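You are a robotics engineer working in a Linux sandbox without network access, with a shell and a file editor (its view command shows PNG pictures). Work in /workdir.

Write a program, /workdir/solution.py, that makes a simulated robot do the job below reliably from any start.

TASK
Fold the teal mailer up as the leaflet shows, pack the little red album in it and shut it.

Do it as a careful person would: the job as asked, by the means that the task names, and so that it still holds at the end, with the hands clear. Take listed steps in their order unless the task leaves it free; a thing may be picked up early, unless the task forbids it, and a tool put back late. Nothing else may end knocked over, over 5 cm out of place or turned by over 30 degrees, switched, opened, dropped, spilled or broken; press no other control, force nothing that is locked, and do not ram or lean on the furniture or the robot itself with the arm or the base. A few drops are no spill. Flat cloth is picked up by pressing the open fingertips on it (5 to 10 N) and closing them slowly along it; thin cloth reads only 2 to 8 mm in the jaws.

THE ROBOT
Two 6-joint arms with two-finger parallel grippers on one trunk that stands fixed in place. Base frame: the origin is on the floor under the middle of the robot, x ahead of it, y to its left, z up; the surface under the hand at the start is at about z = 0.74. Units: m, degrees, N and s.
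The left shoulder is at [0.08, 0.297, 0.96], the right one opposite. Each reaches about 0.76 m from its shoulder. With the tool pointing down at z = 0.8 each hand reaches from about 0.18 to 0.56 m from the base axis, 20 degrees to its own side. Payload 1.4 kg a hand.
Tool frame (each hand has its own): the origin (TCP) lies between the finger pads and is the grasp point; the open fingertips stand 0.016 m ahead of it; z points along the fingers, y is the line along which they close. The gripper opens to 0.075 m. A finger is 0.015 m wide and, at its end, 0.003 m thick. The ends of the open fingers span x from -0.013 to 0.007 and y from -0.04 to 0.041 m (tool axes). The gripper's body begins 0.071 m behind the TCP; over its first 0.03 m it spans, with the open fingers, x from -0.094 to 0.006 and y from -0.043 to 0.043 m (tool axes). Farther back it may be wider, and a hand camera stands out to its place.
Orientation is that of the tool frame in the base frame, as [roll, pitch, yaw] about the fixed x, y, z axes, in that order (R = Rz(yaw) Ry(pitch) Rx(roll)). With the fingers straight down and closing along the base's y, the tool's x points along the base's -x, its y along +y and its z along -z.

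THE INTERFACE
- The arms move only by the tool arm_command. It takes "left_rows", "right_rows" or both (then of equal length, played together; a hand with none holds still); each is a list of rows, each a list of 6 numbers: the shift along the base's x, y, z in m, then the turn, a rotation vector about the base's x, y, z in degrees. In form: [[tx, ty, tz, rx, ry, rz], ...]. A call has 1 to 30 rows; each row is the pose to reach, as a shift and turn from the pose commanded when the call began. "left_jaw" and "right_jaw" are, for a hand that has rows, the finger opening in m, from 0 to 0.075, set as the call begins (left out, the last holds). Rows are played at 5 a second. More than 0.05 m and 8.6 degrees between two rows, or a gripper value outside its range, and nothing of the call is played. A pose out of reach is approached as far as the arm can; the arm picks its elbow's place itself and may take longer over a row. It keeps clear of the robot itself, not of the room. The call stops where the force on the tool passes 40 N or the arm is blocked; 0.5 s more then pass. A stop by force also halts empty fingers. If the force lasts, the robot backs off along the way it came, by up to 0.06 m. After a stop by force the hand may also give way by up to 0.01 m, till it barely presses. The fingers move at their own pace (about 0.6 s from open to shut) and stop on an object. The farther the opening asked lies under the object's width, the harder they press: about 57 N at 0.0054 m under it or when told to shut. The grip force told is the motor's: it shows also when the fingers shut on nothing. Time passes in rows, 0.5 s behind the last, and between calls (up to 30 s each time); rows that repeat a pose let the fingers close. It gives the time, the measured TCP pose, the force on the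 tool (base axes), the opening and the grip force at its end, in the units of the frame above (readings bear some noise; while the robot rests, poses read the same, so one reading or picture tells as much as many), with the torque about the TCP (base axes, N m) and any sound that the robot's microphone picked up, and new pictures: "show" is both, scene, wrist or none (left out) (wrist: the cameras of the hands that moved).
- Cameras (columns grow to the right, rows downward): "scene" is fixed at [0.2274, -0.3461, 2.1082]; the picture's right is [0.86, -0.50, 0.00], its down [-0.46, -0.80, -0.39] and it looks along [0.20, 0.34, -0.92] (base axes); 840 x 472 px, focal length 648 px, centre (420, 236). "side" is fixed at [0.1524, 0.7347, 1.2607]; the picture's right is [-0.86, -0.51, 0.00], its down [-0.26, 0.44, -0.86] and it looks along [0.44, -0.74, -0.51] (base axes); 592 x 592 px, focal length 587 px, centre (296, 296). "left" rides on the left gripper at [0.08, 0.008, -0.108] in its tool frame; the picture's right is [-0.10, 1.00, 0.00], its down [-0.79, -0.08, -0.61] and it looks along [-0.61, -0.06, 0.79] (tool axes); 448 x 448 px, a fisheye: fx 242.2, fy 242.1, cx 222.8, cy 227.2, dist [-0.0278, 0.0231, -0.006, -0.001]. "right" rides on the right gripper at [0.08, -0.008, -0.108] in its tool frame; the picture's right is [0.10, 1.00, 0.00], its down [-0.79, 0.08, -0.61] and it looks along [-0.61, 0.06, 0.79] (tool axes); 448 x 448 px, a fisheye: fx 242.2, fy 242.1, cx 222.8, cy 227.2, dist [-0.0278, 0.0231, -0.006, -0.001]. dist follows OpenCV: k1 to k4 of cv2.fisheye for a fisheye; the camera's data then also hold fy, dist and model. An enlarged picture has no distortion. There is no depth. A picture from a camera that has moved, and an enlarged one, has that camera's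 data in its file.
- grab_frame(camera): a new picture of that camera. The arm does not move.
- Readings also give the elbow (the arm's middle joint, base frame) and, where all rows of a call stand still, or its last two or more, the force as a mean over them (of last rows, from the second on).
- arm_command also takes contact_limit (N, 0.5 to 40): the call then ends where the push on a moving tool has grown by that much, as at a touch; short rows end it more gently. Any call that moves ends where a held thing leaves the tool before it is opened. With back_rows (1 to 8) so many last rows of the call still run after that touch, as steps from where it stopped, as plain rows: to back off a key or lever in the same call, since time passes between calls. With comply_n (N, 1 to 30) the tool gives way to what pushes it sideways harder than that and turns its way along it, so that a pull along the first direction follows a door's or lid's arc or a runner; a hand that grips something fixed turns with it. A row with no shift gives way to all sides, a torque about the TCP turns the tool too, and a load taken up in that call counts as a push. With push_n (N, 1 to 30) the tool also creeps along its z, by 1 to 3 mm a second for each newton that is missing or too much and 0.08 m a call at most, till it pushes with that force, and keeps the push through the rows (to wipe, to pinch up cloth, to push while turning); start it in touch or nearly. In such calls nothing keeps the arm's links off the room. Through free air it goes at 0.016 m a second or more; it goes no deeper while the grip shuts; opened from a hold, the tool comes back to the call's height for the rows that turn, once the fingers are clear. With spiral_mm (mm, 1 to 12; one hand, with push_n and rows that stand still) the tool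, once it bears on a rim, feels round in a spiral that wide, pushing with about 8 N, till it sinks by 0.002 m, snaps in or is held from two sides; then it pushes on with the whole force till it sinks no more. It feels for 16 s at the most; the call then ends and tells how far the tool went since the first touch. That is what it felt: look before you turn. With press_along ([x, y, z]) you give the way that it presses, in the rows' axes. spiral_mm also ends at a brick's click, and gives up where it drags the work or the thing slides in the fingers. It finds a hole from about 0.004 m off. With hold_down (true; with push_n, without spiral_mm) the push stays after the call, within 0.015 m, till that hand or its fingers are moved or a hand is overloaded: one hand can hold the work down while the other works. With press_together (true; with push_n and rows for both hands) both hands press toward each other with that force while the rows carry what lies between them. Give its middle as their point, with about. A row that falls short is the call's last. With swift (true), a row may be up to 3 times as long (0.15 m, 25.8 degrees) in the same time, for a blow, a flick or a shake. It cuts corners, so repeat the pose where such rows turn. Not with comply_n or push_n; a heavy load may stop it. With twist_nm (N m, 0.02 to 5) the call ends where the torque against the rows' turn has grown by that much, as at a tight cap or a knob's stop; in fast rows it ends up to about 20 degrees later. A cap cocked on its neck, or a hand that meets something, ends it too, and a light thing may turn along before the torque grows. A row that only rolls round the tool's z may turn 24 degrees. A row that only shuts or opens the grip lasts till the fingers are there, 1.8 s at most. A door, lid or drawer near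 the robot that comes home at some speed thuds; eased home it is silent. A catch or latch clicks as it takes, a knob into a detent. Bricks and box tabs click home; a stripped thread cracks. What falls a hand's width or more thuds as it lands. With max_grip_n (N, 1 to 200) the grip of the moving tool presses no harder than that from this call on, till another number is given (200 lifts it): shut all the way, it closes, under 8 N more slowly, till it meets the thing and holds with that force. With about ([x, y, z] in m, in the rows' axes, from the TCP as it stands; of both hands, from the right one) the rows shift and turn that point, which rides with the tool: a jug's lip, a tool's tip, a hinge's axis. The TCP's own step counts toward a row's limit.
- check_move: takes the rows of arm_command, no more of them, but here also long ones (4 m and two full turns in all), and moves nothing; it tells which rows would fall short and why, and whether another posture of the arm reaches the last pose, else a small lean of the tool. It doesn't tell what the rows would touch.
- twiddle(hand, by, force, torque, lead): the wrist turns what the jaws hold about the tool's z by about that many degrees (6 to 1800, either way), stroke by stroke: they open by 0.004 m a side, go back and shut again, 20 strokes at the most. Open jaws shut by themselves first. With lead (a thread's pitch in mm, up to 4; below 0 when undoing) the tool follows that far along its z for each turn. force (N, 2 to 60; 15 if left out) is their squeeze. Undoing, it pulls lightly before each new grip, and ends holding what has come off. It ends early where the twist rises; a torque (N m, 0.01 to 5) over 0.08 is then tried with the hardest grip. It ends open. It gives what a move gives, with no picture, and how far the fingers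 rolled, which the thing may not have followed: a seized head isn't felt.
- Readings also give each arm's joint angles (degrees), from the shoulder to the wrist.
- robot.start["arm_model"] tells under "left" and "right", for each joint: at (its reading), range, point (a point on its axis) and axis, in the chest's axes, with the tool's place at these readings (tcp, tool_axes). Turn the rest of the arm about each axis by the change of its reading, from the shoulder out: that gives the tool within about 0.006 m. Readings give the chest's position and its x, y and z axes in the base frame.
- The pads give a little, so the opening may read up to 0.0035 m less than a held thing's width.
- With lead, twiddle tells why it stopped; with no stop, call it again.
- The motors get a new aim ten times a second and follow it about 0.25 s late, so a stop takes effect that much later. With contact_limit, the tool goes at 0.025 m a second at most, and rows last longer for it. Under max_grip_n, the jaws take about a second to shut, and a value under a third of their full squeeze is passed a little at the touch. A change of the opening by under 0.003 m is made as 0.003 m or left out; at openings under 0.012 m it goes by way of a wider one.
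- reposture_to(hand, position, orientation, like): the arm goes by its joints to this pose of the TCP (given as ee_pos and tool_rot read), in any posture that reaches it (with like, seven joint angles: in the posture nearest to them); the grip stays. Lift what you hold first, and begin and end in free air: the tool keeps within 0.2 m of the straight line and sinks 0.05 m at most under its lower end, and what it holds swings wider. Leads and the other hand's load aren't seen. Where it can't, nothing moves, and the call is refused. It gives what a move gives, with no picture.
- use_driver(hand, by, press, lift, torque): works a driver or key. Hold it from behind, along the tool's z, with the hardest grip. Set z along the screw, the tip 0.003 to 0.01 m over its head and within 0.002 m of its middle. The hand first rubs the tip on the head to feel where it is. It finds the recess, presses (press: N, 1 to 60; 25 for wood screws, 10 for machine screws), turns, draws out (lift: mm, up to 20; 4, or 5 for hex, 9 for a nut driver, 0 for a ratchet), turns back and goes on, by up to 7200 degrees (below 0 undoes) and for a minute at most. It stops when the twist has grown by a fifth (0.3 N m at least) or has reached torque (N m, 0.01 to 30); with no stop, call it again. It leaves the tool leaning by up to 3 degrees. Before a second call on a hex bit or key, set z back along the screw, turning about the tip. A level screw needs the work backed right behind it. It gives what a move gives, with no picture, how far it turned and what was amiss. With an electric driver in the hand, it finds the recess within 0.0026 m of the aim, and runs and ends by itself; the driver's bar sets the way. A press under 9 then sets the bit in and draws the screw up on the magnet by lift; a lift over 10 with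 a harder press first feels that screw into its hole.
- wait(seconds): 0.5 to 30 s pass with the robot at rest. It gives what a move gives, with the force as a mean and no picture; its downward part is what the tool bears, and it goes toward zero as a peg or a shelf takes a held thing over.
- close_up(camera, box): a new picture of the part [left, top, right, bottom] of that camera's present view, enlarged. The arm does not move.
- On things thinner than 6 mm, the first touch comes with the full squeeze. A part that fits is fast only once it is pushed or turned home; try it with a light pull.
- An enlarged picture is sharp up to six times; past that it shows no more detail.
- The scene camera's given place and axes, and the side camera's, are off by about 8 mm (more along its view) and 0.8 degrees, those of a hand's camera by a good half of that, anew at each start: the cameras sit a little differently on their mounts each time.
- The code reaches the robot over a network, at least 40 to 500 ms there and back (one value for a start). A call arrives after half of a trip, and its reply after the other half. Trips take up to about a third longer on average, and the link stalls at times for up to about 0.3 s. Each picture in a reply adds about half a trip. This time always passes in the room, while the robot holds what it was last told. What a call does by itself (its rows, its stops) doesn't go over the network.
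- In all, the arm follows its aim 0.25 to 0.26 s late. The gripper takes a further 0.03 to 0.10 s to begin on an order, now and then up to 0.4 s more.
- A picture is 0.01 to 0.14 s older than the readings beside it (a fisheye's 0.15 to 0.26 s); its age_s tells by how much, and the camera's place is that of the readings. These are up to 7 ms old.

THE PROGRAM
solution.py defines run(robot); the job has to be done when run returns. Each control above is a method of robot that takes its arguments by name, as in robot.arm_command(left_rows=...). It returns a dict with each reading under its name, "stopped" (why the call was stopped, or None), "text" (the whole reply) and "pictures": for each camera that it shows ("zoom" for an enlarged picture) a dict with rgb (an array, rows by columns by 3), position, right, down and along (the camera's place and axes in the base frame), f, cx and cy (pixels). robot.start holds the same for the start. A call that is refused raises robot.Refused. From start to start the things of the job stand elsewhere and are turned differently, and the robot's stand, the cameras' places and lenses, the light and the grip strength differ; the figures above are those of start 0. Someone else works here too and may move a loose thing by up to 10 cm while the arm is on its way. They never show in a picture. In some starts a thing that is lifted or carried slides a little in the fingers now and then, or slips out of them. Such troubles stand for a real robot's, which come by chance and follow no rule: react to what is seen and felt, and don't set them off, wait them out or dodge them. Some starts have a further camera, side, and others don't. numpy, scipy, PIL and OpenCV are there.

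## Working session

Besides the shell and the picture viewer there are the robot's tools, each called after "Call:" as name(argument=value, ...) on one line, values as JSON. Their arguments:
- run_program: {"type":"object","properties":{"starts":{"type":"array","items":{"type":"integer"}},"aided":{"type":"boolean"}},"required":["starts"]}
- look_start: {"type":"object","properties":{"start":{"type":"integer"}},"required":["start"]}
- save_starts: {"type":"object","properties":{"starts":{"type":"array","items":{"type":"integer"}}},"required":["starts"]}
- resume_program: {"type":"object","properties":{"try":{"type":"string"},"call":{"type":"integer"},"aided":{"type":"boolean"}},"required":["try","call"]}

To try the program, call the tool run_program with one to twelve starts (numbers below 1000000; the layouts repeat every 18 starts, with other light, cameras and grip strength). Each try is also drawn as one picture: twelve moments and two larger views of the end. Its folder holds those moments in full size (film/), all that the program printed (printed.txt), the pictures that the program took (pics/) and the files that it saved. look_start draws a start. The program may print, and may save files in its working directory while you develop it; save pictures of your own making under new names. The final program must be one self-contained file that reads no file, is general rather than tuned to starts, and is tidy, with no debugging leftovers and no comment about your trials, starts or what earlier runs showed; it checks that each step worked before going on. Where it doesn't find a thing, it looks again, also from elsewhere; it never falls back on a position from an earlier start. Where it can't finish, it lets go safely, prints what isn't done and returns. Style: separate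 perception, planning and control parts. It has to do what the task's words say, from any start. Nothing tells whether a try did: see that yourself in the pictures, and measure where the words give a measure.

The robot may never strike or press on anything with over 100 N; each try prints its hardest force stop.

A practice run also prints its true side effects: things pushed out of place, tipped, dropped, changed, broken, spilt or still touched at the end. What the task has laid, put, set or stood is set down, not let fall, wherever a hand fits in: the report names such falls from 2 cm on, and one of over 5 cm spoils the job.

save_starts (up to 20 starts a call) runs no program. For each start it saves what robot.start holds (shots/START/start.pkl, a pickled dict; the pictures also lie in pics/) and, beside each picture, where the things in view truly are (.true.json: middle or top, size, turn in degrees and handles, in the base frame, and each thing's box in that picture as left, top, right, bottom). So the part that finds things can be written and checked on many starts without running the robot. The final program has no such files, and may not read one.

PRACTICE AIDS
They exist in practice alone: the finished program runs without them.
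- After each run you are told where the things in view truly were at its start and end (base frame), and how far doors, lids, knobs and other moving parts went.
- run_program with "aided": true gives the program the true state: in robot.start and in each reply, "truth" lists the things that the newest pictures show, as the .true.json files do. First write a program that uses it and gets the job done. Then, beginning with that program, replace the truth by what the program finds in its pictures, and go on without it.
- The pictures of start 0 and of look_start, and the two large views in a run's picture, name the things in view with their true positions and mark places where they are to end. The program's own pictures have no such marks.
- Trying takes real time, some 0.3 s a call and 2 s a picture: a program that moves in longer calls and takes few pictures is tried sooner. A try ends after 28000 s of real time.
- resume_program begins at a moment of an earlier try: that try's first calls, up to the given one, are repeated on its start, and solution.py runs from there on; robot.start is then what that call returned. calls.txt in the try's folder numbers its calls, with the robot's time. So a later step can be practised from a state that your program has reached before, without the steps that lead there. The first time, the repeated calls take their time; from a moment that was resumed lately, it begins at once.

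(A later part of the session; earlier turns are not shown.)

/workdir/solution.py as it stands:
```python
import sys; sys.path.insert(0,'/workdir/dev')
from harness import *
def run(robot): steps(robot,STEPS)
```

```bash
cd /workdir; cat src/f_control.py src/g_job.py
```

```text
from e_plan import *

FRICTION = vec(0.2, 1.25, 0.8, 0.6, 0.7, 0.55)
STIFFNESS = vec(80, 80, 80, 10, 10, 10) * 1000 * np.pi / 180


class Arm:
    """What is known of one arm. aim is the true pose that is wanted; command is what the motors were told for it."""

    def __init__(self, hand, reply):
        self.hand, self.errors = hand, ArmErrors(hand, ArmErrors.USUAL)
        self.travel, self.trim, self.contact = np.zeros(6), np.zeros(6), TIP
        self.read(reply)
        self.jaw = self.opening
        self.forget_command()

    def read(self, reply):
        R = Rotation.from_euler("xyz", reply[f"{self.hand}_tool_rot"], degrees=True).as_matrix()
        self.reading = Pose(1000 * np.array(reply[f"{self.hand}_ee_pos"], float), R)
        self.opening = 1000 * reply[f"{self.hand}_grip_width"]

    @property
    def pose(self):
        return self.errors.true_pose(self.reading, self.travel)

    def forget_command(self):
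        self.command, self.aim, self.trim = self.reading, self.pose, np.zeros(6)

    def joint_error(self):
        return self.errors.read_joints(self.pose) - self.errors.read_joints(self.aim)

    def commands(self, aims):
        """Lead each aim by the joints' friction, and by their give under the force that is to be exerted."""
        before, last, commands = self.errors.read_joints(self.aim), self.command, []
        for aim in aims:
            q = self.errors.read_joints(aim)
            self.travel = np.where(np.abs(q - before) > 0.02, np.sign(q - before), self.travel)
            _, points, axes = linkage(self.hand, q)
            give = np.cross(axes, aim.p + aim.R @ self.contact - points) @ aim.force / STIFFNESS
            led = q + (FRICTION + BACKLASH) * self.travel + give + self.trim
            p, R, _ = linkage(self.hand, np.clip(led, LIMITS[:, 0] - [0, 0, 4, 0, 0, 0], LIMITS[:, 1]))[0]
            shift, rotation = p - last.p, turn_of(R @ last.R.T)
            last = Pose(last.p + shift * min(1, 48 / (norm(shift) + 1e-9)), turn(rotation * min(1, 8.4 / (norm(rotation) + 1e-9))) @ last.R)
            commands.append(last)
            before = q
        return commands


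class Hands:
    """Moves both arms through true poses."""

    def __init__(self, robot):
        self.robot, self.heard = robot, ""
        self.arms = {hand: Arm(hand, robot.start) for hand in HANDS}

    def __getitem__(self, hand):
        return self.arms[hand]

    def take(self, reply):
        for arm in self.arms.values():
            arm.read(reply)
        self.heard += str(reply.get("heard") or "")
        return reply

    def wait(self, seconds):
        self.take(self.robot.wait(seconds=seconds))

    def move(self, ways, jaws=(), step=25, swing=6, rows=1, hold=2, **options):
        """ways gives a pose or a list of poses for each hand; each leg takes at least so many rows."""
        jaws = dict(jaws)
        ways = {**{hand: self[hand].aim for hand in jaws}, **ways}
        ways = {hand: [self[hand].aim] + ([way] if isinstance(way, Pose) else list(way)) for hand, way in ways.items()}
        aims = {hand: [] for hand in ways}
        for i in range(1, max(map(len, ways.values()))):
            legs = {hand: (way[min(i - 1, len(way) - 1)], way[min(i, len(way) - 1)]) for hand, way in ways.items()}
            n = int(np.ceil(max(max(norm(b.p - a.p) / step, norm(turn_of(b.R @ a.R.T)) / swing, norm(b.force - a.force) / 3, rows)
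                                for a, b in legs.values()) - 1e-6))
            for hand, (a, b) in legs.items():
                rotation = turn_of(b.R @ a.R.T)
                aims[hand] += [Pose(a.p + (b.p - a.p) * t, turn(rotation * t) @ a.R, a.force + (b.force - a.force) * t)
                               for t in np.arange(1, n + 1) / n]
        aims = {hand: way + way[-1:] * hold for hand, way in aims.items()}
        for first in range(0, max(map(len, aims.values())), 30):
            self.play({hand: way[first:first + 30] for hand, way in aims.items()}, jaws, options)

    def play(self, aims, jaws, options):
        arguments = dict(options)
        for hand, way in aims.items():
            arm = self[hand]
            commands = arm.commands(way)
            arguments[f"{hand}_rows"] = [np.r_[(c.p - arm.command.p) / 1000, turn_of(c.R @ arm.command.R.T)].tolist() for c in commands]
            arm.command, arm.aim = commands[-1], way[-1]
            if hand in jaws:
                arm.jaw = jaws[hand]
                arguments[f"{hand}_jaw"] = jaws[hand] / 1000
        reply = self.take(self.robot.arm_command(**arguments))
        if reply["stopped"]:
            for arm in self.arms.values():
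                arm.forget_command()
            raise Setback(f"a move was stopped: {reply['stopped']}")
        for hand in aims:
            if f"{hand} hand out of reach" in reply["text"]:
                self.anchor(hand)

    def anchor(self, hand):
        """After a move that fell short, make the commanded pose the present one."""
        arm = self[hand]
        try:
            angles = Rotation.from_matrix(arm.reading.R).as_euler("xyz", degrees=True)
            self.take(self.robot.reposture_to(hand=hand, position=(arm.reading.p / 1000).tolist(), orientation=angles.tolist()))
        except self.robot.Refused:
            pass
        arm.forget_command()

    def go(self, hand, way, jaw=None, **options):
        self.move({hand: way}, {} if jaw is None else {hand: jaw}, **options)

    def grip(self, jaws, **options):
        self.move({}, jaws, hold=4, **options)

    def settle(self, *hands, tolerance=2.0):
        """Take out what is left of the error, in free air."""
        for _ in range(3):
            off = [self[h] for h in hands if norm(self[h].pose.p - self[h].aim.p) > tolerance
                   or norm(turn_of(self[h].pose.R @ self[h].aim.R.T)) > 1.5]
            if not off:
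                return
            for arm in off:
                error = arm.joint_error()
                large = np.abs(error) > 0.15
                arm.travel = np.where(large, -np.sign(error), arm.travel)
                arm.trim = np.clip(arm.trim - 0.7 * error * large, -1.5, 1.5)
            self.move({arm.hand: arm.aim for arm in off})


class Eyes:
    """Takes pictures and corrects their cameras' places."""

    def __init__(self, robot, hands):
        self.robot, self.hands = robot, hands
        self.fixed = {name: View(picture) for name, picture in robot.start["pictures"].items() if name in ("scene", "side")}
        self.offsets = {name: np.zeros(6) for name in self.fixed}

    def snap(self, camera):
        return View(self.robot.grab_frame(camera=camera)["pictures"][camera])

    def wrist(self, hand):
        view, arm = self.snap(hand), self.hands[hand]
        view.position, view.axes = arm.errors.true_camera(view.position, view.axes, arm.reading, arm.travel)
        return view

    def enlarged(self, camera, points):
        """A fixed camera's picture of the part of its view that holds the points, or of all of it."""
        whole = self.fixed[camera]
        pixels, edge = whole.project(points), 45 * whole.density(points.mean(0))
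        box = np.clip([pixels.min(0) - edge, pixels.max(0) + edge], 0, whole.size[::-1]).astype(int)
        if (box[1] - box[0]).min() < 30:
            view = self.snap(camera)
        else:
            view = View(self.robot.close_up(camera=camera, box=box.ravel().tolist())["pictures"]["zoom"])
        view.move(self.offsets[camera])
        return view

    def align(self, camera, box):
        """Correct a fixed camera's place by the flat mailer; tells whether it saw enough of it."""
        self.offsets[camera] = np.zeros(6)
        fit = fit_edges([self.enlarged(camera, box.cloud())], box, {}, (10, 1), (35, 25, 15, 8, 5, 3, 3))
        self.offsets[camera] = fit.offsets[0]
        return fit.agreeing > 100

    def views(self, points, hands=HANDS):
        return [self.enlarged(camera, points) for camera in self.fixed] + [self.wrist(hand) for hand in hands]
from f_control import *

WORK_PLACE = flat_mailer(380, 70, -80)
ALBUM_PARKING = vec(600, -185, TABLE + ALBUM_SIZE[2])


class Bench:
    """What is known of the things on the table, and the moves that all steps share."""

    def __init__(self, robot):
        self.hands = Hands(robot)
        self.eyes = Eyes(robot, self.hands)
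        self.box, self.album = None, None
        self.grips, self.locked = {}, set()

    def things(self):
        points = [np.full((1, 3), 1e4)]
        if self.box is not None:
            points.append(self.box.cloud())
        if self.album is not None:
            corners = album_corners(self.album)
            points += [np.linspace(a, b, 8) for a in corners[:4] for b in corners[:4]]
        return np.vstack(points)

    def travel(self, hand, goal, jaw=None, settle=False):
        """Through free air, round the things and the other hand."""
        arm, other = self.hands[hand], self.hands[OTHER[hand]]
        obstacle = np.vstack([hand_points(other.pose, other.opening), wrist_points(other.hand, other.pose)])
        way, _ = plan_way(hand, arm.aim, goal, max(arm.jaw, jaw or 0), self.things(), obstacle)
        self.hands.go(hand, way, jaw, step=35, swing=8)
        if settle:
            self.hands.settle(hand)

    def rest(self, *hands):
        for hand in hands:
            if norm(self.hands[hand].aim.p - rest_pose(hand).p) > 20:
                self.travel(hand, rest_pose(hand))

    def find_flat(self, hands=()):
        """Search the whole table for the flat mailer, with the hands' cameras too if the fixed ones don't show it."""
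        views = [self.eyes.enlarged(camera, vec((150, -250, TABLE), (150, 450, TABLE), (750, 450, TABLE), (750, -250, TABLE)))
                 for camera in self.eyes.fixed] + [self.eyes.wrist(hand) for hand in hands]
        box, share = find_flat_mailer(views)
        if share < 0.55 and not hands:
            for hand in HANDS:
                self.travel(hand, reach_out(hand, vec(330, -150 * SIDE[hand], TABLE + 230), 5))
            return self.find_flat(HANDS)
        require(share > 0.5, "the flat mailer was not found")
        self.box = fit_edges(views, box, dict(x=30, y=30, yaw=10), (8, 0.8), (20, 12, 8, 5, 3)).box

    def look(self, hands=HANDS, **spread):
        """Update the mailer's state; spread names what is less certain than usual."""
        usual = dict(x=5, y=5, z=0.7, yaw=2, pitch=0.7, roll=0.7, **{name: 2.5 for name in HINGES if name not in self.locked})
        spread = {**usual, **{name.replace("_", " "): sigma for name, sigma in spread.items()}}
        views = self.eyes.views(self.box.cloud(), hands)
        fit = fit_mailer(views, self.box, spread)
        require(fit.agreeing > 40, "the mailer was not seen")
        self.box = fit.box
        self.grips = {hand: grip.as_held(self.box, self.hands[hand].pose) for hand, grip in self.grips.items()}
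        return self.box

    def fingertip(self, hand, tip=TIP):
        """Where it is, in the mailer's frame."""
        pose = self.hands[hand].pose
        return self.box.own(pose.p + pose.R @ tip)

    def close_on(self, grips, thickness=(1.2, 4.0), **options):
        self.hands.grip(dict.fromkeys(grips, 0), **options)
        for hand, grip in grips.items():
            require(thickness[0] < self.hands[hand].opening < thickness[1], f"the {hand} hand missed the {grip.panel} panel")
            self.grips[hand] = grip

    def release(self, hand, opening, distance=60):
        self.grips.pop(hand, None)
        self.hands.go(hand, self.hands[hand].aim._replace(force=ZERO), opening, hold=4)
        self.hands.go(hand, drawn_back(self.hands[hand].aim, distance), step=15, hold=0)

    def carry(self, states, forces=lambda hand, state: ZERO, step=14, **options):
        """Take the mailer through the states with the hands that hold it."""
        self.hands.move({hand: [grip.pose(state, forces(hand, state)) for state in states] for hand, grip in self.grips.items()},
                        step=step, **options)
        self.box = states[-1]
        for hand in self.grips:
            require(self.hands[hand].opening > 1.2, f"the card slipped out of the {hand} hand")

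    def toward(self, goal, count=None):
        count = count or int(max(abs(goal[name] - self.box[name]) for name in goal if name not in "xyz") / 12) + 1
        return [self.box.toward(goal, share) for share in np.arange(1, count + 1) / count]

    def hold_down(self, hand, point, R, force):
        self.travel(hand, at(self.box, point + 40 * EZ, R), jaw=0)
        self.hands.go(hand, [at(self.box, point, R), at(self.box, point, R, force=-force * EZ)], step=12)

    def lift_off(self, hand, height=45):
        pose = self.hands[hand].aim._replace(force=ZERO)
        self.hands.go(hand, [pose, shifted(pose, height * EZ)], step=15, hold=0)

    def find_album(self, hands=()):
        place = vec((300, -350, TABLE), (300, 100, TABLE), (850, 100, TABLE), (850, -350, TABLE))
        if self.album is not None:
            place = self.album.centre + 110 * np.array([EX, EY, -EX, -EY])
        album = find_album([self.eyes.enlarged("scene", place)] + [self.eyes.wrist(hand) for hand in hands])
        for point in (vec(480, -200, TABLE + 200), vec(480, -50, TABLE + 200), vec(380, -150, TABLE + 200)):
            if album is None:
                self.travel("right", reach_out("right", point, 20))
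                album = find_album([self.eyes.snap("scene"), self.eyes.wrist("right")])
        require(album is not None, "the album was not found")
        self.album = album
        return album


def calibrate(bench):
    """Learn the errors of arms and cameras by looking at the flat mailer from many sides."""
    hands, eyes = bench.hands, bench.eyes
    bench.rest(*HANDS)
    bench.find_flat()
    box, random, sightings = bench.box, np.random.default_rng(1), {hand: [] for hand in HANDS}
    eyes.align("scene", box)
    for hand in HANDS:
        arm, poses = hands[hand], survey_poses(hand, box, random)
        waiting = [next(poses) for _ in range(13)]
        while waiting:
            nearest = min(range(len(waiting)), key=lambda i: norm(joints(hand, waiting[i]) - joints(hand, arm.aim)))
            bench.travel(hand, waiting.pop(nearest), jaw=75)
            view = eyes.snap(hand)
            nominal = view.position, view.axes
            view.position, view.axes = arm.errors.true_camera(*nominal, arm.reading, arm.travel)
            if found := sight_camera(view, box):
                sightings[hand].append(Sighting(arm.reading, arm.travel, nominal, *found))
        require(len(sightings[hand]) >= 8, f"the {hand} hand's camera did not see the mailer")
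        bench.rest(hand)
    after = fit_edges([eyes.enlarged("scene", box.cloud())], box, dict(x=30, y=30, yaw=10))
    require(after.agreeing > 100 and norm(after.box.origin - box.origin) < 3, "the mailer was moved")
    errors, bench.box, misfit = solve_arm_errors(sightings, box)
    require(misfit < 1.5, "the pictures of the mailer disagree")
    for hand in HANDS:
        hands[hand].errors = errors[hand]
        hands[hand].aim = hands[hand].pose
    for camera in list(eyes.fixed):
        if not eyes.align(camera, bench.box) and camera != "scene":
            del eyes.fixed[camera]


def slide_album(bench, goal):
    """Put the closed fingertips on the album and draw it along the table."""
    hands, hand = bench.hands, "right"
    for _ in range(4):
        top = bench.album.centre + EZ * ALBUM_SIZE[2] / 2
        if norm(top - goal) < 25:
            return
        inward = unit((SHOULDER[hand] - top) * [1, 1, 0]) * (12 if norm(top - SHOULDER[hand]) > 650 else 0)
        lean = least_lean(hand, [top + inward + 40 * EZ, top + inward, goal])
        bench.travel(hand, reach_out(hand, top + inward + 40 * EZ, lean), jaw=0, settle=True)
        if norm(bench.find_album([hand]).centre + EZ * ALBUM_SIZE[2] / 2 - top) > 8:
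            continue
        start, end, press = top + inward, goal + inward, -6 * EZ
        hands.go(hand, [reach_out(hand, start, lean), reach_out(hand, start, lean, press)], step=10)
        way = [reach_out(hand, point, lean, press + 2.5 * unit(end - start)) for point in np.linspace(start, end, 6)[1:]]
        hands.go(hand, way + [reach_out(hand, end, lean), reach_out(hand, end + 60 * EZ, lean)], step=12)
        bench.album = bench.album._replace(centre=goal - EZ * ALBUM_SIZE[2] / 2)
        bench.find_album([hand])
    raise Setback("the album could not be slid")


def lay_out(bench):
    """Make room, and draw the flat mailer to where both hands can work on it."""
    hands = bench.hands
    for _ in range(4):
        bench.rest(*HANDS)
        bench.find_flat()
        box = bench.look((), z=0.01, pitch=0.01, roll=0.01).level()
        spots, states = drag_plan(box, WORK_PLACE)
        swept = np.vstack([state.cloud() for state in states + [flat_mailer(350, 30, -55), flat_mailer(360, 50, -100)]])
        album = bench.find_album()
        if album.centre[0] < 560 or cKDTree(swept).query(album.centre)[0] < 70:
            slide_album(bench, ALBUM_PARKING)
        if norm(box.origin - WORK_PLACE.origin) < 20 and abs(box["yaw"] - WORK_PLACE["yaw"]) < 6:
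            return

        def touch(hand, state, up=0, force=ZERO):
            return reach_out(hand, state.origin + state.axes @ spots[hand][0] + up * EZ, spots[hand][1], force)

        for hand in HANDS:
            bench.travel(hand, touch(hand, box, 35), jaw=0)
        if norm(bench.look(x=20, y=20, yaw=6).origin - box.origin) > 8:
            continue
        hands.move({hand: [touch(hand, box), touch(hand, box, force=-8 * EZ)] for hand in HANDS}, step=12)
        hands.move({hand: [touch(hand, b, force=5.5 * unit((touch(hand, b).p - touch(hand, a).p) * [1, 1, 0]) - 8 * EZ)
                           for a, b in zip(states, states[1:])] for hand in HANDS}, step=10)
        bench.box = WORK_PLACE
        hands.move({hand: [touch(hand, WORK_PLACE, force=-4 * EZ), touch(hand, WORK_PLACE, 60)] for hand in HANDS}, step=12)
    raise Setback("the mailer could not be drawn to the work place")
```

```bash
cd /workdir; cat src/h_fold.py; cat dev/dry.py dev/n.sh dev/mont.py
```

```text
from g_job import *

FRONT_GRIP = Pinch("front", 44, -94, 125, -1)
BACK_CREASE = vec(0, 59, CARD / 2)


def pressing(newtons):
    return lambda hand, state: -newtons * EZ


def placed(box, x, y, yaw, **angles):
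    return box.level().but(x=x, y=y, yaw=yaw, **angles)


def raised(box, angle, **angles):
    """The base raised about its back crease."""
    return box.tipped(BACK_CREASE, pitch=-angle).but(**angles)


def flap_height(box):
    return box.spot("left inner", -204.5, 0)[2]


def pry_up_flap(bench):
    """Lift the end of the left flap by the friction of a finger pad, while the other hand holds the base down."""
    hands, opening, push = bench.hands, 40, 6
    bench.travel("left", at(bench.box, (-216, 0, 30), tool(12, 0, -90), pad(opening)), jaw=opening, settle=True)
    bench.look(x=20, y=20, yaw=6)
    bench.hold_down("right", vec(-30, 0, CARD), tool(40, 190, 280), 13)
    box = bench.look().level()

    def finger(x, z, inward=0, down=0):
        return at(box, (x, 0, z), tool(12, 0, -90), pad(opening), (inward, 0, -down))

    hands["left"].contact = pad(opening)
    hands.go("left", finger(-216, 15))
    hands.settle("left")
    hands.go("left", [finger(-214, 0), finger(-214, 0, 0, 9)], step=10)
    say('stand', 'left', pad(opening))
    z = bench.fingertip("left", pad(opening))[2]
    hands.go("left", finger(-204, z, push, 9), step=4)
    hands.go("left", [finger(-204, z, push, 1), finger(-204, z + 4, push)], rows=11)
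    say('ramp', 'left', pad(opening))
    x = bench.fingertip("left", pad(opening))[0]
    hands.go("left", [finger(x + 58 * (1 - cos(a)), z + 60 * sin(a), push * cos(a), push * sin(a)) for a in (15, 30, 45, 55, 65)],
             step=4, hold=6)
    hands.go("left", [finger(x + 33, z + 58), finger(x + 20, z + 66), finger(-235, 60)], step=10)
    hands["left"].contact = TIP
    bench.box = box.but({"left inner": 20, "left top": 8})


def pinch_flap(bench):
    """Get a finger under the left flap and take it by its faces."""
    hands = bench.hands
    for _ in range(4):
        if flap_height(bench.box) < 16:
            pry_up_flap(bench)
            hands.go("left", at(bench.box, (-230, 0, 40), tool(52, 0, -90), pad(40)), swing=8)
            bench.look(left_inner=15, left_top=8, left_outer=4)
            note('   flap', flap_height(bench.box))
    require(flap_height(bench.box) >= 16, "the side flap did not come up")
    box, R = bench.box.level(), tool(52, 0, -90)
    hands.go("left", [at(box, (x, 0, z), R, pad(40)) for x, z in ((-222, 25), (-210, 7), (-178, 7))], step=10)
    say('scoop', 'left', pad(40))
    hands.go("left", at(box, (-173, 0, 18), R, pad(3)), 0, rows=3, hold=4)
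    say('pinch', 'left')
    require(hands["left"].opening > 1.2, "the side flap was missed")


def take_front_wall(bench):
    """Lift the blank by its left flap, so that the right hand can take the front wall in the air."""
    hands = bench.hands
    pinch_flap(bench)
    box = bench.box.level()
    bench.lift_off("right", 30)
    R = turn(40 * EX) @ tool(35, 180, 0)
    grasp = at(box, (35, -78, 72), R)
    hands.go("right", [at(box, (120, -60, 110), tool(40, 150, 0)), drawn_back(grasp, 50)], 70)
    hands.go("left", at(box, (-172, 0, 96), turn(-20 * EX) @ tool(55, 0, -90)), step=12)
    bench.box = box.but(z=TABLE + 45, pitch=-12, roll=8, lid=3, back=5)
    bench.look(x=10, y=10, z=15, yaw=5, pitch=8, roll=8, left_inner=10, left_top=8, left_outer=10, back=8, lid=8, right_outer=8)
    note('   air', box.own(bench.box.frames()["front"][0] @ vec(44, -94, 1.5) + bench.box.frames()["front"][1]), box.own(grasp.p), bench.box.frames()["front"][0][:, 2] @ box.axes)
    hands.go("right", grasp, step=12)
    bench.close_on({"right": FRONT_GRIP})
    bench.release("left", 40)
    bench.box = box.but(front=55)
    bench.carry([bench.box], pressing(2))
    bench.look(x=12, y=12, yaw=6, left_inner=10, left_top=8, front=6)
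    note('   grip', bench.grips)


def crease_back_wall(bench):
    """Raise the base against the back wall that is held down, so that the lid stands off the table afterwards."""
    box = placed(bench.box, 360, 40, -85)
    bench.carry([box, raised(box, 25, front=28, back=25)])
    bench.look(x=8, y=8, z=5, yaw=4, pitch=6, back=6)
    flat = bench.box.tipped(BACK_CREASE, pitch=0, roll=0).level().but(back=0)
    R = flat.axes @ tool(30, -35, 175)
    bench.hold_down("left", bench.box.own(flat.origin + flat.axes @ vec(-75, 88, CARD)), bench.box.axes.T @ R, 13)
    bench.carry([raised(flat, angle, front=front, back=angle) for angle, front in ((50, 28), (70, 25), (78, 22))], hold=20)
    say('swing', 'right')
    bench.carry([raised(flat, angle, front=front, back=angle) for angle, front in ((60, 25), (42, 28))], hold=0)
    bench.lift_off("left", 80)
    bench.carry([raised(flat, angle, front=front, back=35) for angle, front in ((20, 35), (0, 50))])
    bench.rest("left")
    bench.look(x=8, y=8, yaw=4, back=12, lid=4)
    require(bench.box["back"] > 20, "the back wall's crease did not give")


def fold_front_wall(bench):
    box = placed(bench.box, 360, 50, -100)
    bench.carry([bench.box.level().but(front=75), box.but(front=90)], pressing(2), hold=0)
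    bench.carry([box.but(front=angle) for angle in (110, 130, 148)], pressing(2))
    bench.hands.wait(10)
    bench.carry([box.but(front=angle) for angle in (130, 105, 80)], hold=0)
    bench.carry(bench.toward(placed(bench.box, 350, 30, -55, front=76)))
    bench.look(x=10, y=10, yaw=5, back=6, front=5)
    note('   grip', bench.grips)


def fold_back_wall(bench):
    """Take the lid by its left wing and bend the back wall far over, raising the base to meet it."""
    hands, grip = bench.hands, Pinch("left wing", -103, 181, -35, -1)
    bench.travel("left", drawn_back(grip.pose(bench.box), 60), jaw=70)
    bench.look(back=4, lid=4)
    hands.go("left", grip.pose(bench.box), step=12)
    hands.settle("left")
    bench.close_on({"left": grip})
    bench.look(back=4, lid=4)
    note('   grip', bench.grips)
    box = placed(bench.box, 350, 30, -80, front=76, back=90, lid=0).but({"left wing": 0})

    def forces(hand, state):
        if hand == "right":
            return -0.09 * state["pitch"] * EY
        return turn(state["back"] * EX) @ vec(0, -3, (state["back"] - 30) / 50)

    over = [raised(box, 43 * t, front=76 - 38 * t, back=90 + 66 * t) for t in (0.25, 0.5, 0.75, 1)]
    bench.carry(bench.toward(box) + over, forces)
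    say('over', 'left'); say('over', 'right')
    hands.wait(20)
    bench.carry([raised(box, 43 * t, front=80 - 42 * t, back=94 + 62 * t) for t in (0.75, 0.5, 0.25, 0)])
    bench.release("left", 70)
    bench.box = bench.box.but(back=85)
    bench.carry([placed(bench.box, 370, 30, -85, front=82)], pressing(5))
    bench.look(x=8, y=8, yaw=4, back=10, lid=6, front=5)
    require(bench.box["back"] > 65, "the back wall did not stay up")


def fold_ear(bench, hand, wall, end):
    """Push an ear round, well past square, with the closed fingertips."""
    hands, ear, k, s = bench.hands, f"{hand} {wall} ear", SIDE[hand], 1 if wall == "back" else -1
    box = bench.box

    def finger(angle, radius=38, up=0, push=0):
        round_by = 0.3 * np.clip(angle, 0, 140)
        R = hand_tool(hand, 50, 180 - round_by, 270 - round_by) if wall == "back" else hand_tool(hand, 50, 180, 0)
        point = box.but({ear: angle}).spot(ear, k * (90 + radius), s * 84)
        return at(box, point + up * EZ, R, force=push * vec(-k * sin(angle), -s * cos(angle), 0))

    bench.travel(hand, finger(-25, 80, 30), jaw=0, settle=True)
    box = bench.look()
    hands.go(hand, [finger(-25, 72, 5), finger(-30, 47)], hold=0)
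    hands.go(hand, [finger(angle, push=1.5 * angle / end) for angle in np.linspace(0, end, 8)], step=12)
    say('ear', hand)
    hands.wait(10)
    hands.go(hand, [finger(100), finger(65), finger(50, 60, 10), finger(40, 90, 40)], step=15)
    bench.box = box.but({ear: 75})
    bench.look(**{ear: 20, "back": 6, "lid": 4})
    require(bench.box[ear] > 55, f"the {ear} did not stay in")


def fold_left_ears(bench):
    fold_ear(bench, "left", "front", 128)
    fold_ear(bench, "left", "back", 148)


def right_back_wall(bench, hand):
    """Push the sagging lid upright from behind its wing."""
    for attempt in range(3):
        if bench.box["back"] > 82:
            return
        box, k, R = bench.box, SIDE[hand], hand_tool(hand, 55, 180, 270)
        behind = box.spot(f"{hand} wing", k * 108, 165)[1] + 25
        bench.travel(hand, at(box, (k * 108, behind, 100), R), jaw=0)
        bench.hands.go(hand, at(box, (k * 108, 56 - 8 * attempt, 105), R, force=-EY), step=10, hold=6)
        bench.hands.go(hand, [at(box, (k * x, 105, 105), R) for x in (108, 170)])
        bench.box = box.but(back=84)
        bench.look(back=6, lid=5)


def over_side(hand, box, out, z, lean, opening=0, force=(0, 0), y=-12):
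    """Jaws across a side wall; out and z place the end of the inner finger."""
    k, R = SIDE[hand], turn(20 * EX) @ hand_tool(hand, lean, 180, -90)
    return at(box, (k * out, y, z), R, pad(-np.sign(k * R[0, 1]) * opening), (k * force[0], 0, force[1]))


def roll_side_wall(bench, hand):
    """Raise the outer wall, roll the inner wall down over the ears, and click its tabs into the floor."""
    hands, k = bench.hands, SIDE[hand]
    outer, top, inner = (f"{hand} {name}" for name in ("outer", "top", "inner"))
    right_back_wall(bench, hand)
    box = bench.box.level()

    def finger(*place, **more):
        return over_side(hand, box, *place, **more)

    def raising(*angles):
        return [finger(93 + 85 * cos(a), 1.5 + 85 * sin(a), 50) for a in angles]

    bench.travel(hand, finger(232, 45, 50), jaw=0)
    bench.carry([box.tipped(vec(-k * 93, 0, 0), roll=-k * 9)])
    hands.go(hand, [finger(230, 10, 50), finger(172, 14, 50)] + raising(20), step=12, hold=0)
    bench.carry([box.but(front=88)], pressing(4), hold=0)
    hands.go(hand, raising(35), step=12)
    bench.box = bench.box.but({outer: 38})
    box = bench.look(**{outer: 10, top: 6, inner: 10}).level()
    require(box[outer] > 22, "the finger did not get under the side flap")
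    hands.go(hand, raising(55, 75, 88), step=12)
    bench.box = box.but({outer: 86, top: 3, inner: 3, f"{hand} front ear": 88, f"{hand} back ear": 88})
    box = bench.look(**{outer: 6, top: 8, inner: 10}).level()
    mark('flap raised')
    hands.go(hand, finger(92, 82, 45, 30), 30, rows=2)
    hands.go(hand, finger(90, 84, 45, 52), 52, rows=2)
    hands.go(hand, [finger(64, 79, 42, 52, (-1, -1)), finger(52, 56, 25, 52, (-1, -2))], step=8)
    say('over', hand)
    hands.go(hand, finger(55, 38, 15, 45, (0, -2)), 45, step=8)
    hands.go(hand, [finger(55, 16, 0, 42, (0, -1)), finger(55, 9, -3, 42)], 42, step=8, hold=3)
    say('down', hand)
    hands.heard = ""
    hands.go(hand, finger(88, 10, -3), 0, rows=3, hold=6)
    say('squeeze', hand)
    hands.go(hand, finger(89, 10, -3, force=(0, -12)), 0, hold=0, max_grip_n=15)
    hands.go(hand, finger(90, 9, -13, force=(0, -14)), swing=4, hold=3)
    say('lever', hand)
    hands.go(hand, finger(90, 9, -13), hold=0)
    hands.go(hand, finger(90, 12, -8), 35, hold=3, max_grip_n=200)
    hands.go(hand, finger(90, 72, 0), hold=0)
    bench.box = box.but({outer: 90, top: 90, inner: 90, "front": 89, "back": 88})
    box = bench.look(**{outer: 8, top: 10, inner: 15}).level()
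    require("click" in hands.heard, f"the {hand} wall's tabs did not click home")
    hands.go(hand, finger(90, 68, 0), 0, hold=3)
    hands.go(hand, [finger(90, 57, 0), finger(90, 57, 0, force=(0, -13))], step=8)
    bench.lift_off(hand, 20)
    done = [outer, top, inner, f"{hand} front ear", f"{hand} back ear"]
    bench.locked.update(done)
    bench.box = box.but(dict.fromkeys(done, 90))
    bench.look()


def roll_left_wall(bench):
    roll_side_wall(bench, "left")


def hold_left_wall(bench):
    grip = Pinch("left outer", -135, -8, -35, 1, 4.85)
    bench.carry([placed(bench.box, 385, 30, -85)], pressing(2))
    bench.look()
    bench.hands.go("left", shifted(grip.pose(bench.box), 45 * EZ), 40)
    bench.hands.settle("left")
    bench.hands.go("left", grip.pose(bench.box), step=12)
    bench.close_on({"left": grip}, (6, 12))
    bench.release("right", 30, 65)
    bench.carry([bench.box.level()], pressing(8))
    bench.look()


def fold_right_ears(bench):
    fold_ear(bench, "right", "front", 122)
    fold_ear(bench, "right", "back", 135)


def roll_right_wall(bench):
    roll_side_wall(bench, "right")


STEPS = [calibrate, lay_out, take_front_wall, crease_back_wall, fold_front_wall, fold_back_wall, fold_left_ears, roll_left_wall,
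         hold_left_wall, fold_right_ears, roll_right_wall]
#!/usr/bin/env python3
"""dry.py START : runs solution.py against a fake robot that draws the bench's own belief"""
import sys,os,pickle,json,glob,shutil
shutil.rmtree('/tmp/dry',ignore_errors=True); os.makedirs('/tmp/dry'); os.chdir('/tmp/dry')
sys.path.insert(0,'/workdir'); sys.path.insert(0,'/workdir/dev')
import harness; from harness import *
st=sys.argv[1]
class Fake:
    class Refused(Exception): pass
    def __init__(s):
        s.start=pickle.load(open(f'/workdir/shots/{st}/start.pkl','rb')); s.r={k:v for k,v in s.start.items() if k!='pictures'}
        T={t['name']:t for f in glob.glob(f'/workdir/shots/{st}/pics/*.true.json') for t in json.load(open(f))['things']}; m=T['teal mailer']; a=T['little red album']
        s.box=flat_mailer(m['centre'][0]*1000,m['centre'][1]*1000,m['yaw']); s.album=Album(np.array(a['centre'])*1000,a['yaw']); s.mount={}
        for h in HANDS: A=Arm(h,s.start); v=View(s.start['pictures'][h]); s.mount[h]=(A.reading.R.T@(v.position-A.reading.p),A.reading.R.T@v.axes)
    def rep(s,**k):
        b=G['bench']; r=dict(s.r,stopped=None,text='',heard='click, click',**k)
        for h in HANDS:
            a=b.hands[h]; p,R,_=linkage(h,np.clip(a.errors.read_joints(a.aim)+BACKLASH*a.travel,*LIMITS.T))[0]
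            r[h+'_ee_pos']=list(p/1000); r[h+'_tool_rot']=list(Rotation.from_matrix(R).as_euler('xyz',degrees=True)); r[h+'_grip_width']=max(a.jaw,s.width(h))/1000
        return r
    def width(s,h):
        b=G['bench']; p=b.hands[h].aim.p
        if b.album and norm(p-b.album.centre)<22 and abs(p[2]-b.album.centre[2])<17: return 56
        if b.box is None: return 0
        for k,(R,t) in b.box.frames().items():
            q=(p-t)@R
            if abs(q[2]-1.5)<6 and panel_at(q)==list(PANELS).index(k): return 9 if k.endswith(('outer','inner')) and b.box[k.split()[0]+' top']>60 else 2.2
        return 2.2
    def picture(s,cam,box=None):
        b=G['bench']; d=dict(b.eyes.fixed[cam].data if cam in b.eyes.fixed else s.start['pictures'][cam]); H,W=d['rgb'].shape[:2]
        if box: k=min(W/(box[2]-box[0]),H/(box[3]-box[1])); d.update(f=d['f']*k,cx=(d['cx']-box[0])*k,cy=(d['cy']-box[1])*k)
        if cam in HANDS:
            a=b.hands[cam]; A=a.reading.R@s.mount[cam][1]; d.update(position=(a.reading.p+a.reading.R@s.mount[cam][0])/1000,right=A[:,0],down=A[:,1],along=A[:,2])
        v=View(d)
        if cam in HANDS: v.position,v.axes=a.errors.true_camera(v.position,v.axes,a.reading,a.travel)
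        else: v.move(b.eyes.offsets[cam])
        im=np.zeros((H,W,3),'u1')+np.array([210,155,100],'u1'); stk=(b.box or s.box).stacked()
        im[painted(by_panel(v.project(rim_points(stk))),(H,W))>0]=(60,150,140)
        im[painted([cv2.convexHull(v.project(album_corners(b.album or s.album)).astype('f4'))[:,0]],(H,W))>0]=(150,50,45)
        d['rgb']=im; return d
    def grab_frame(s,camera): return s.rep(pictures={camera:s.picture(camera)})
    def close_up(s,camera,box): return s.rep(pictures={'zoom':s.picture(camera,box)})
    def __getattr__(s,n): return lambda **k:s.rep()
play=Hands.play
def checked(self,aims,jaws,options):
    b=G['bench']; worst=[99]*4; n=max(map(len,aims.values())); near={}
    for i in sorted(set(list(range(0,n,3))+[n-1])):
        P={}
        for h in HANDS:
            w=aims[h][i] if h in aims else self[h].aim; P[h]=hand_points(w,jaws.get(h,self[h].jaw)); L=(P[h]-w.p)@w.R
            worst[1]=min(worst[1],trunk_gap(P[h])); worst[2]=min(worst[2],margin(h,w)); worst[3]=min(worst[3],P[h][L[:,2]<-15][:,2].min()-TABLE)
            if i==n-1 and b.box is not None and h in aims:
                for k,(R,t) in b.box.frames().items():
                    q=(P[h][L[:,2]<-25]-t)@R; q=q[panel_at(q)==list(PANELS).index(k)]
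                    if len(q) and np.abs(q[:,2]-1.5).min()<6: near[h[0]+':'+ab(k)]=round(np.abs(q[:,2]-1.5).min())
            P[h]=np.vstack([P[h],wrist_points(h,w)])
        worst[0]=min(worst[0],cKDTree(P['left']).query(P['right'])[0].min())
    out=[f'{t} {v:.0f}' for t,v,lim in zip(('hands','trunk','joint','table'),worst,(20,15,4,6)) if v<lim]
    if out or near: print(f'call {G["robot"].n+1}:',*out,near or '',[f.name+':'+str(f.lineno) for f in traceback.extract_stack() if f.filename.split('/')[-1][:2] in ('h_','i_','so')][-1])
    play(self,aims,jaws,options)
Hands.play=checked
import solution
t=time.time(); solution.run(Fake()); print('calls',G['robot'].n,f'{time.time()-t:.0f}s'); os.system("grep -v ' look \\|\\] album' notes.txt | tail -%s"%(sys.argv[2] if len(sys.argv)>2 else 20))
#!/bin/bash
# n.sh [run] : notes of the last run
R=${1:-$(ls /workdir/runs | tail -1 | cut -d_ -f1)}
for d in /workdir/runs/${R}_*; do echo "## ${d##*_}"; sed 's/array//g' $d/notes.txt | grep -v "${V:-^$}" | cut -c1-${W:-170} | tail -${N:-60}; done
#!/usr/bin/env python3
"""mont.py RUN pattern cols size [slice]"""
import sys,glob,cv2,numpy as np,os
run=sorted(glob.glob(f'/workdir/runs/{sys.argv[1]}*'))[-1] if sys.argv[1]!='last' else sorted(glob.glob('/workdir/runs/*'))[-1]
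fs=sorted(glob.glob(f'{run}/{sys.argv[2]}')); cols=int(sys.argv[3]); S=int(sys.argv[4])
if len(sys.argv)>5:
    a=sys.argv[5]
    fs=[fs[int(i)] for i in a.split(',')] if ':' not in a else eval(f'fs[{a}]')
ims=[]
for f in fs:
    im=cv2.imread(f);H,W=im.shape[:2]
    if W>H: im=im[:,(W-H)//2:(W+H)//2]
    im=cv2.resize(im,(S,S),interpolation=cv2.INTER_AREA)
    for c,t in (((0,0,0),3),((255,255,255),1)): cv2.putText(im,os.path.basename(f)[:-4],(3,14),0,0.45,c,t)
    ims.append(im)
while len(ims)%cols: ims.append(np.zeros((S,S,3),np.uint8))
if os.path.exists('/tmp/a.png'): os.remove('/tmp/a.png')
cv2.imwrite('/tmp/a.png',np.vstack([np.hstack(ims[i:i+cols]) for i in range(0,len(ims),cols)])); print(run,len(fs))
```

```bash
cd /workdir; sed -i 's/grip = Pinch("left outer", -135, -8, -35, 1, 4.85)/grip = Pinch("left outer", -135, -8, 35, -1, 4.85)/' src/h_fold.py; time python dev/dry.py 14 8 | tail -40; wc dev/old/ops.py; grep -n "^def " dev/old/ops.py | tr '\n' ' '
```

```text
  [274] ear r [63 34 28] e=[0 0 0] F=[0 0 1] w=2.2
=== fold_right_ears done at call 280
=== flap raised done at call 294
  [297] over r [76 -9 45] e=[0 0 0] F=[0 0 1] w=52.0
  [299] down r [ 76 -13  10] e=[0 0 0] F=[0 0 1] w=42.0
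  [300] squeeze r [ 88 -12  10] e=[0 0 0] F=[0 0 1] w=2.2
  [302] lever r [ 90 -12   9] e=[0 0 0] F=[0 0 1] w=2.2
=== roll_right_wall done at call 316
call 135: trunk 12  crease_back_wall:104
call 136: trunk 12  crease_back_wall:105
call 156: {'l:lw': 0} fold_back_wall:128
call 163: {'r:f': 3, 'r:rfe': 1} fold_back_wall:142
call 166: {'r:f': 0} fold_back_wall:145
call 205: {'r:f': 1} roll_side_wall:212
call 207: {'r:f': 2} roll_side_wall:214
call 221: {'l:li': 2} roll_side_wall:227
call 222: {'l:lfe': 4, 'l:lo': 2, 'l:lt': 2, 'l:li': 2} roll_side_wall:228
call 223: {'l:lfe': 3, 'l:lo': 3, 'l:lt': 1, 'l:li': 0} roll_side_wall:231
call 224: {'l:lfe': 4, 'l:lo': 2, 'l:lt': 0, 'l:li': 0} roll_side_wall:233
call 225: hands 16 {'l:lfe': 3, 'l:lo': 1, 'l:lt': 1, 'l:li': 1} roll_side_wall:234
call 226: hands 16 {'l:lfe': 3, 'l:lo': 1, 'l:lt': 1, 'l:li': 1} roll_side_wall:236
call 227: {'l:lo': 5, 'l:lt': 4, 'l:li': 0} roll_side_wall:237
call 240: {'r:f': 1} hold_left_wall:257
call 282: {'l:lt': 2} roll_side_wall:212
call 284: {'l:lt': 5} roll_side_wall:214
call 298: {'r:ri': 4} roll_side_wall:227
call 299: {'r:rfe': 4, 'r:ro': 1, 'r:rt': 1, 'r:ri': 1} roll_side_wall:228
call 300: {'r:rfe': 3, 'r:ro': 2, 'r:rt': 0, 'r:ri': 0} roll_side_wall:231
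call 301: {'r:rfe': 4, 'r:ro': 1, 'r:rt': 1, 'r:ri': 1} roll_side_wall:233
call 302: hands 13 {'r:rfe': 3, 'r:ro': 0, 'r:rt': 0, 'r:ri': 0} roll_side_wall:234
call 303: hands 13 {'r:rfe': 3, 'r:ro': 0, 'r:rt': 0, 'r:ri': 0} roll_side_wall:236
call 304: {'r:ro': 6, 'r:rt': 5, 'r:ri': 0} roll_side_wall:237
calls 316 32s
  434  1575 31032 dev/old/ops.py
4:def drag(b): 24:def press(b,h,x,y,R,F=14,z=3): 26:def unpress(b,h,up=45): 31:def az(v): return np.degrees(np.arctan2(v[1],v[0])) 32:def park(b,h): 36:def pad(W): return np.array([-0.002,W/2,0.016]) 37:def flap_pose(b,lean,W): 40:def slide(b,P,W,a,e,F): 48:def flap_up(b): 55:def flap_pinch(b): 59:def wall_R(h,th,g): return rv([90-th,0,0])@mtool(h,g,180,0) 60:def wall_grip(b,h,th,x,g,F=(0,0,0),v=41,back=0): 63:def front(b): 72:def back_grip(b,th,u,v,g,F=(0,0,0),back=0,pitch=0,lift=0): 77:def swing_grip(b,beta,th,x=44,g=35,v=41,F=(0,0,0)): 81:def swing(b): 92:def wing_grip(b,ph,g,side,u=103,v=122,F=(0,0,0),back=0): 96:def carry(b,c,yaw,poses,n=None): 103:def back_over(b): 114:def ear(b,h,s,th,end=128,rho=38,v=25): 124:def nudge(b,h): 128:def roll_R(h,lam,back=20): return rv([back,0,0])@mtool(h,lam,180,-90) 129:def turned(b,h,pt,vec,F=(0,0,0),base=None): 131:def ang(b,k): return b.truth[k]['now'] 132:def sync(b): b.look((0,0,30),200,('scene',)); b.mailer() 133:def set_wall(b,h,th,F=4): 135:def roll(b,h,Y=-12,front=True): 151:def side_grip(b,h,d,Y,z,lam,F=0,back=20): return b.P(SIDE[h]*d,Y,z,roll_R(h,lam,back),F=(0,0,-F)) 152:def click(b,h,Y): 157:def seat(b,h,Y=-10): 161:def hold_side(b,h): 164:def album(b): 166:def slide_album(b,to): 176:def pack(b): 184:def lid_axes(l): c,s=cs(l); return np.array([0,59,54.8]),np.array([0,-s,c]),np.array([0,-c,-s]) 185:def wing_pinch(b,h,w,l=0,U=28,V=80,g=42,back=0,F=(0,0,0)): 188:def twist(b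,end=38): 196:def rim(b,h,F=12): 199:def tuck_push(b,t,l,s,F=0,x=0): 202:def tuck_in(b,l0,l=56): 212:def wedge(b,l,t,tb,W,s,X=45,lean=20,F=(0,0,0)): 216:def on_lid(b,h,l,V,X,up=0,F=0,R=None): 218:def shut(b,l): 231:def lid_clamp(b,h,l,V=68,X=62,U=1.5,g=55,W=0,back=0,up=1,F=(0,0,0)): 235:def wing_arc(b,h,w,s,W,l=0,**k): return lid_clamp(b,h,l,X=82+s*cs(w)[0]+1.5*cs(w)[1],U=s*cs(w)[1]-1.5*cs(w)[0],W=W,**k) 236:def jway(b,h,w,bulge=(0,0,0),n=10): 239:def tuck_pinch(b,t,l,s=32,X=50,g=38,back=0): 242:def twist1(b,l=4): 248:def fold_tuck(b,l=4): 257:def paddle(b,h,l,X,U=27,V=80,F=0,down=0,up=0): 259:def paddles(b,l=0,end=62): 267:def tuck_at(b,l,t,s=34,F=0,up=0,X=0,R=None): 271:def spine(b,up=0,F=(0,0)): 273:def tuck_roll(b,l0): 287:def lid_down(b,end=80): 295:def tuck_edge(b,l,t,th,F=0,N=0,a=20,up=0): 299:def backstop(b,y=65,z=42,F=0): return b.P(0,y,z,tool(45,4,-160),F=(0,-F,-0.35*F)) 300:def squeeze(b,ws): 302:def tuck_paddle(b): 308:def tuck_fold(b,l0): 317:def tuck_enter(b): 332:def press_lid(b): 338:def travel(b,h,goal,want=0.025,jaw=None): 375:def tuck_enter2(b): 386:def astride(b,y,z,F=0,N=0,lean=15,W=0.046,X=10): 390:def tuck_enter3(b): 402:def tuck_enter4(b): 412:def tuck_home(b): 420:def corner(b,l,t,F=0,N=0,lean=22,W=0.034,X=8,off=(0,0)): 424:def tuck_enter5(b): 
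real	0m32.962s
user	0m32.134s
sys	0m0.258s
```

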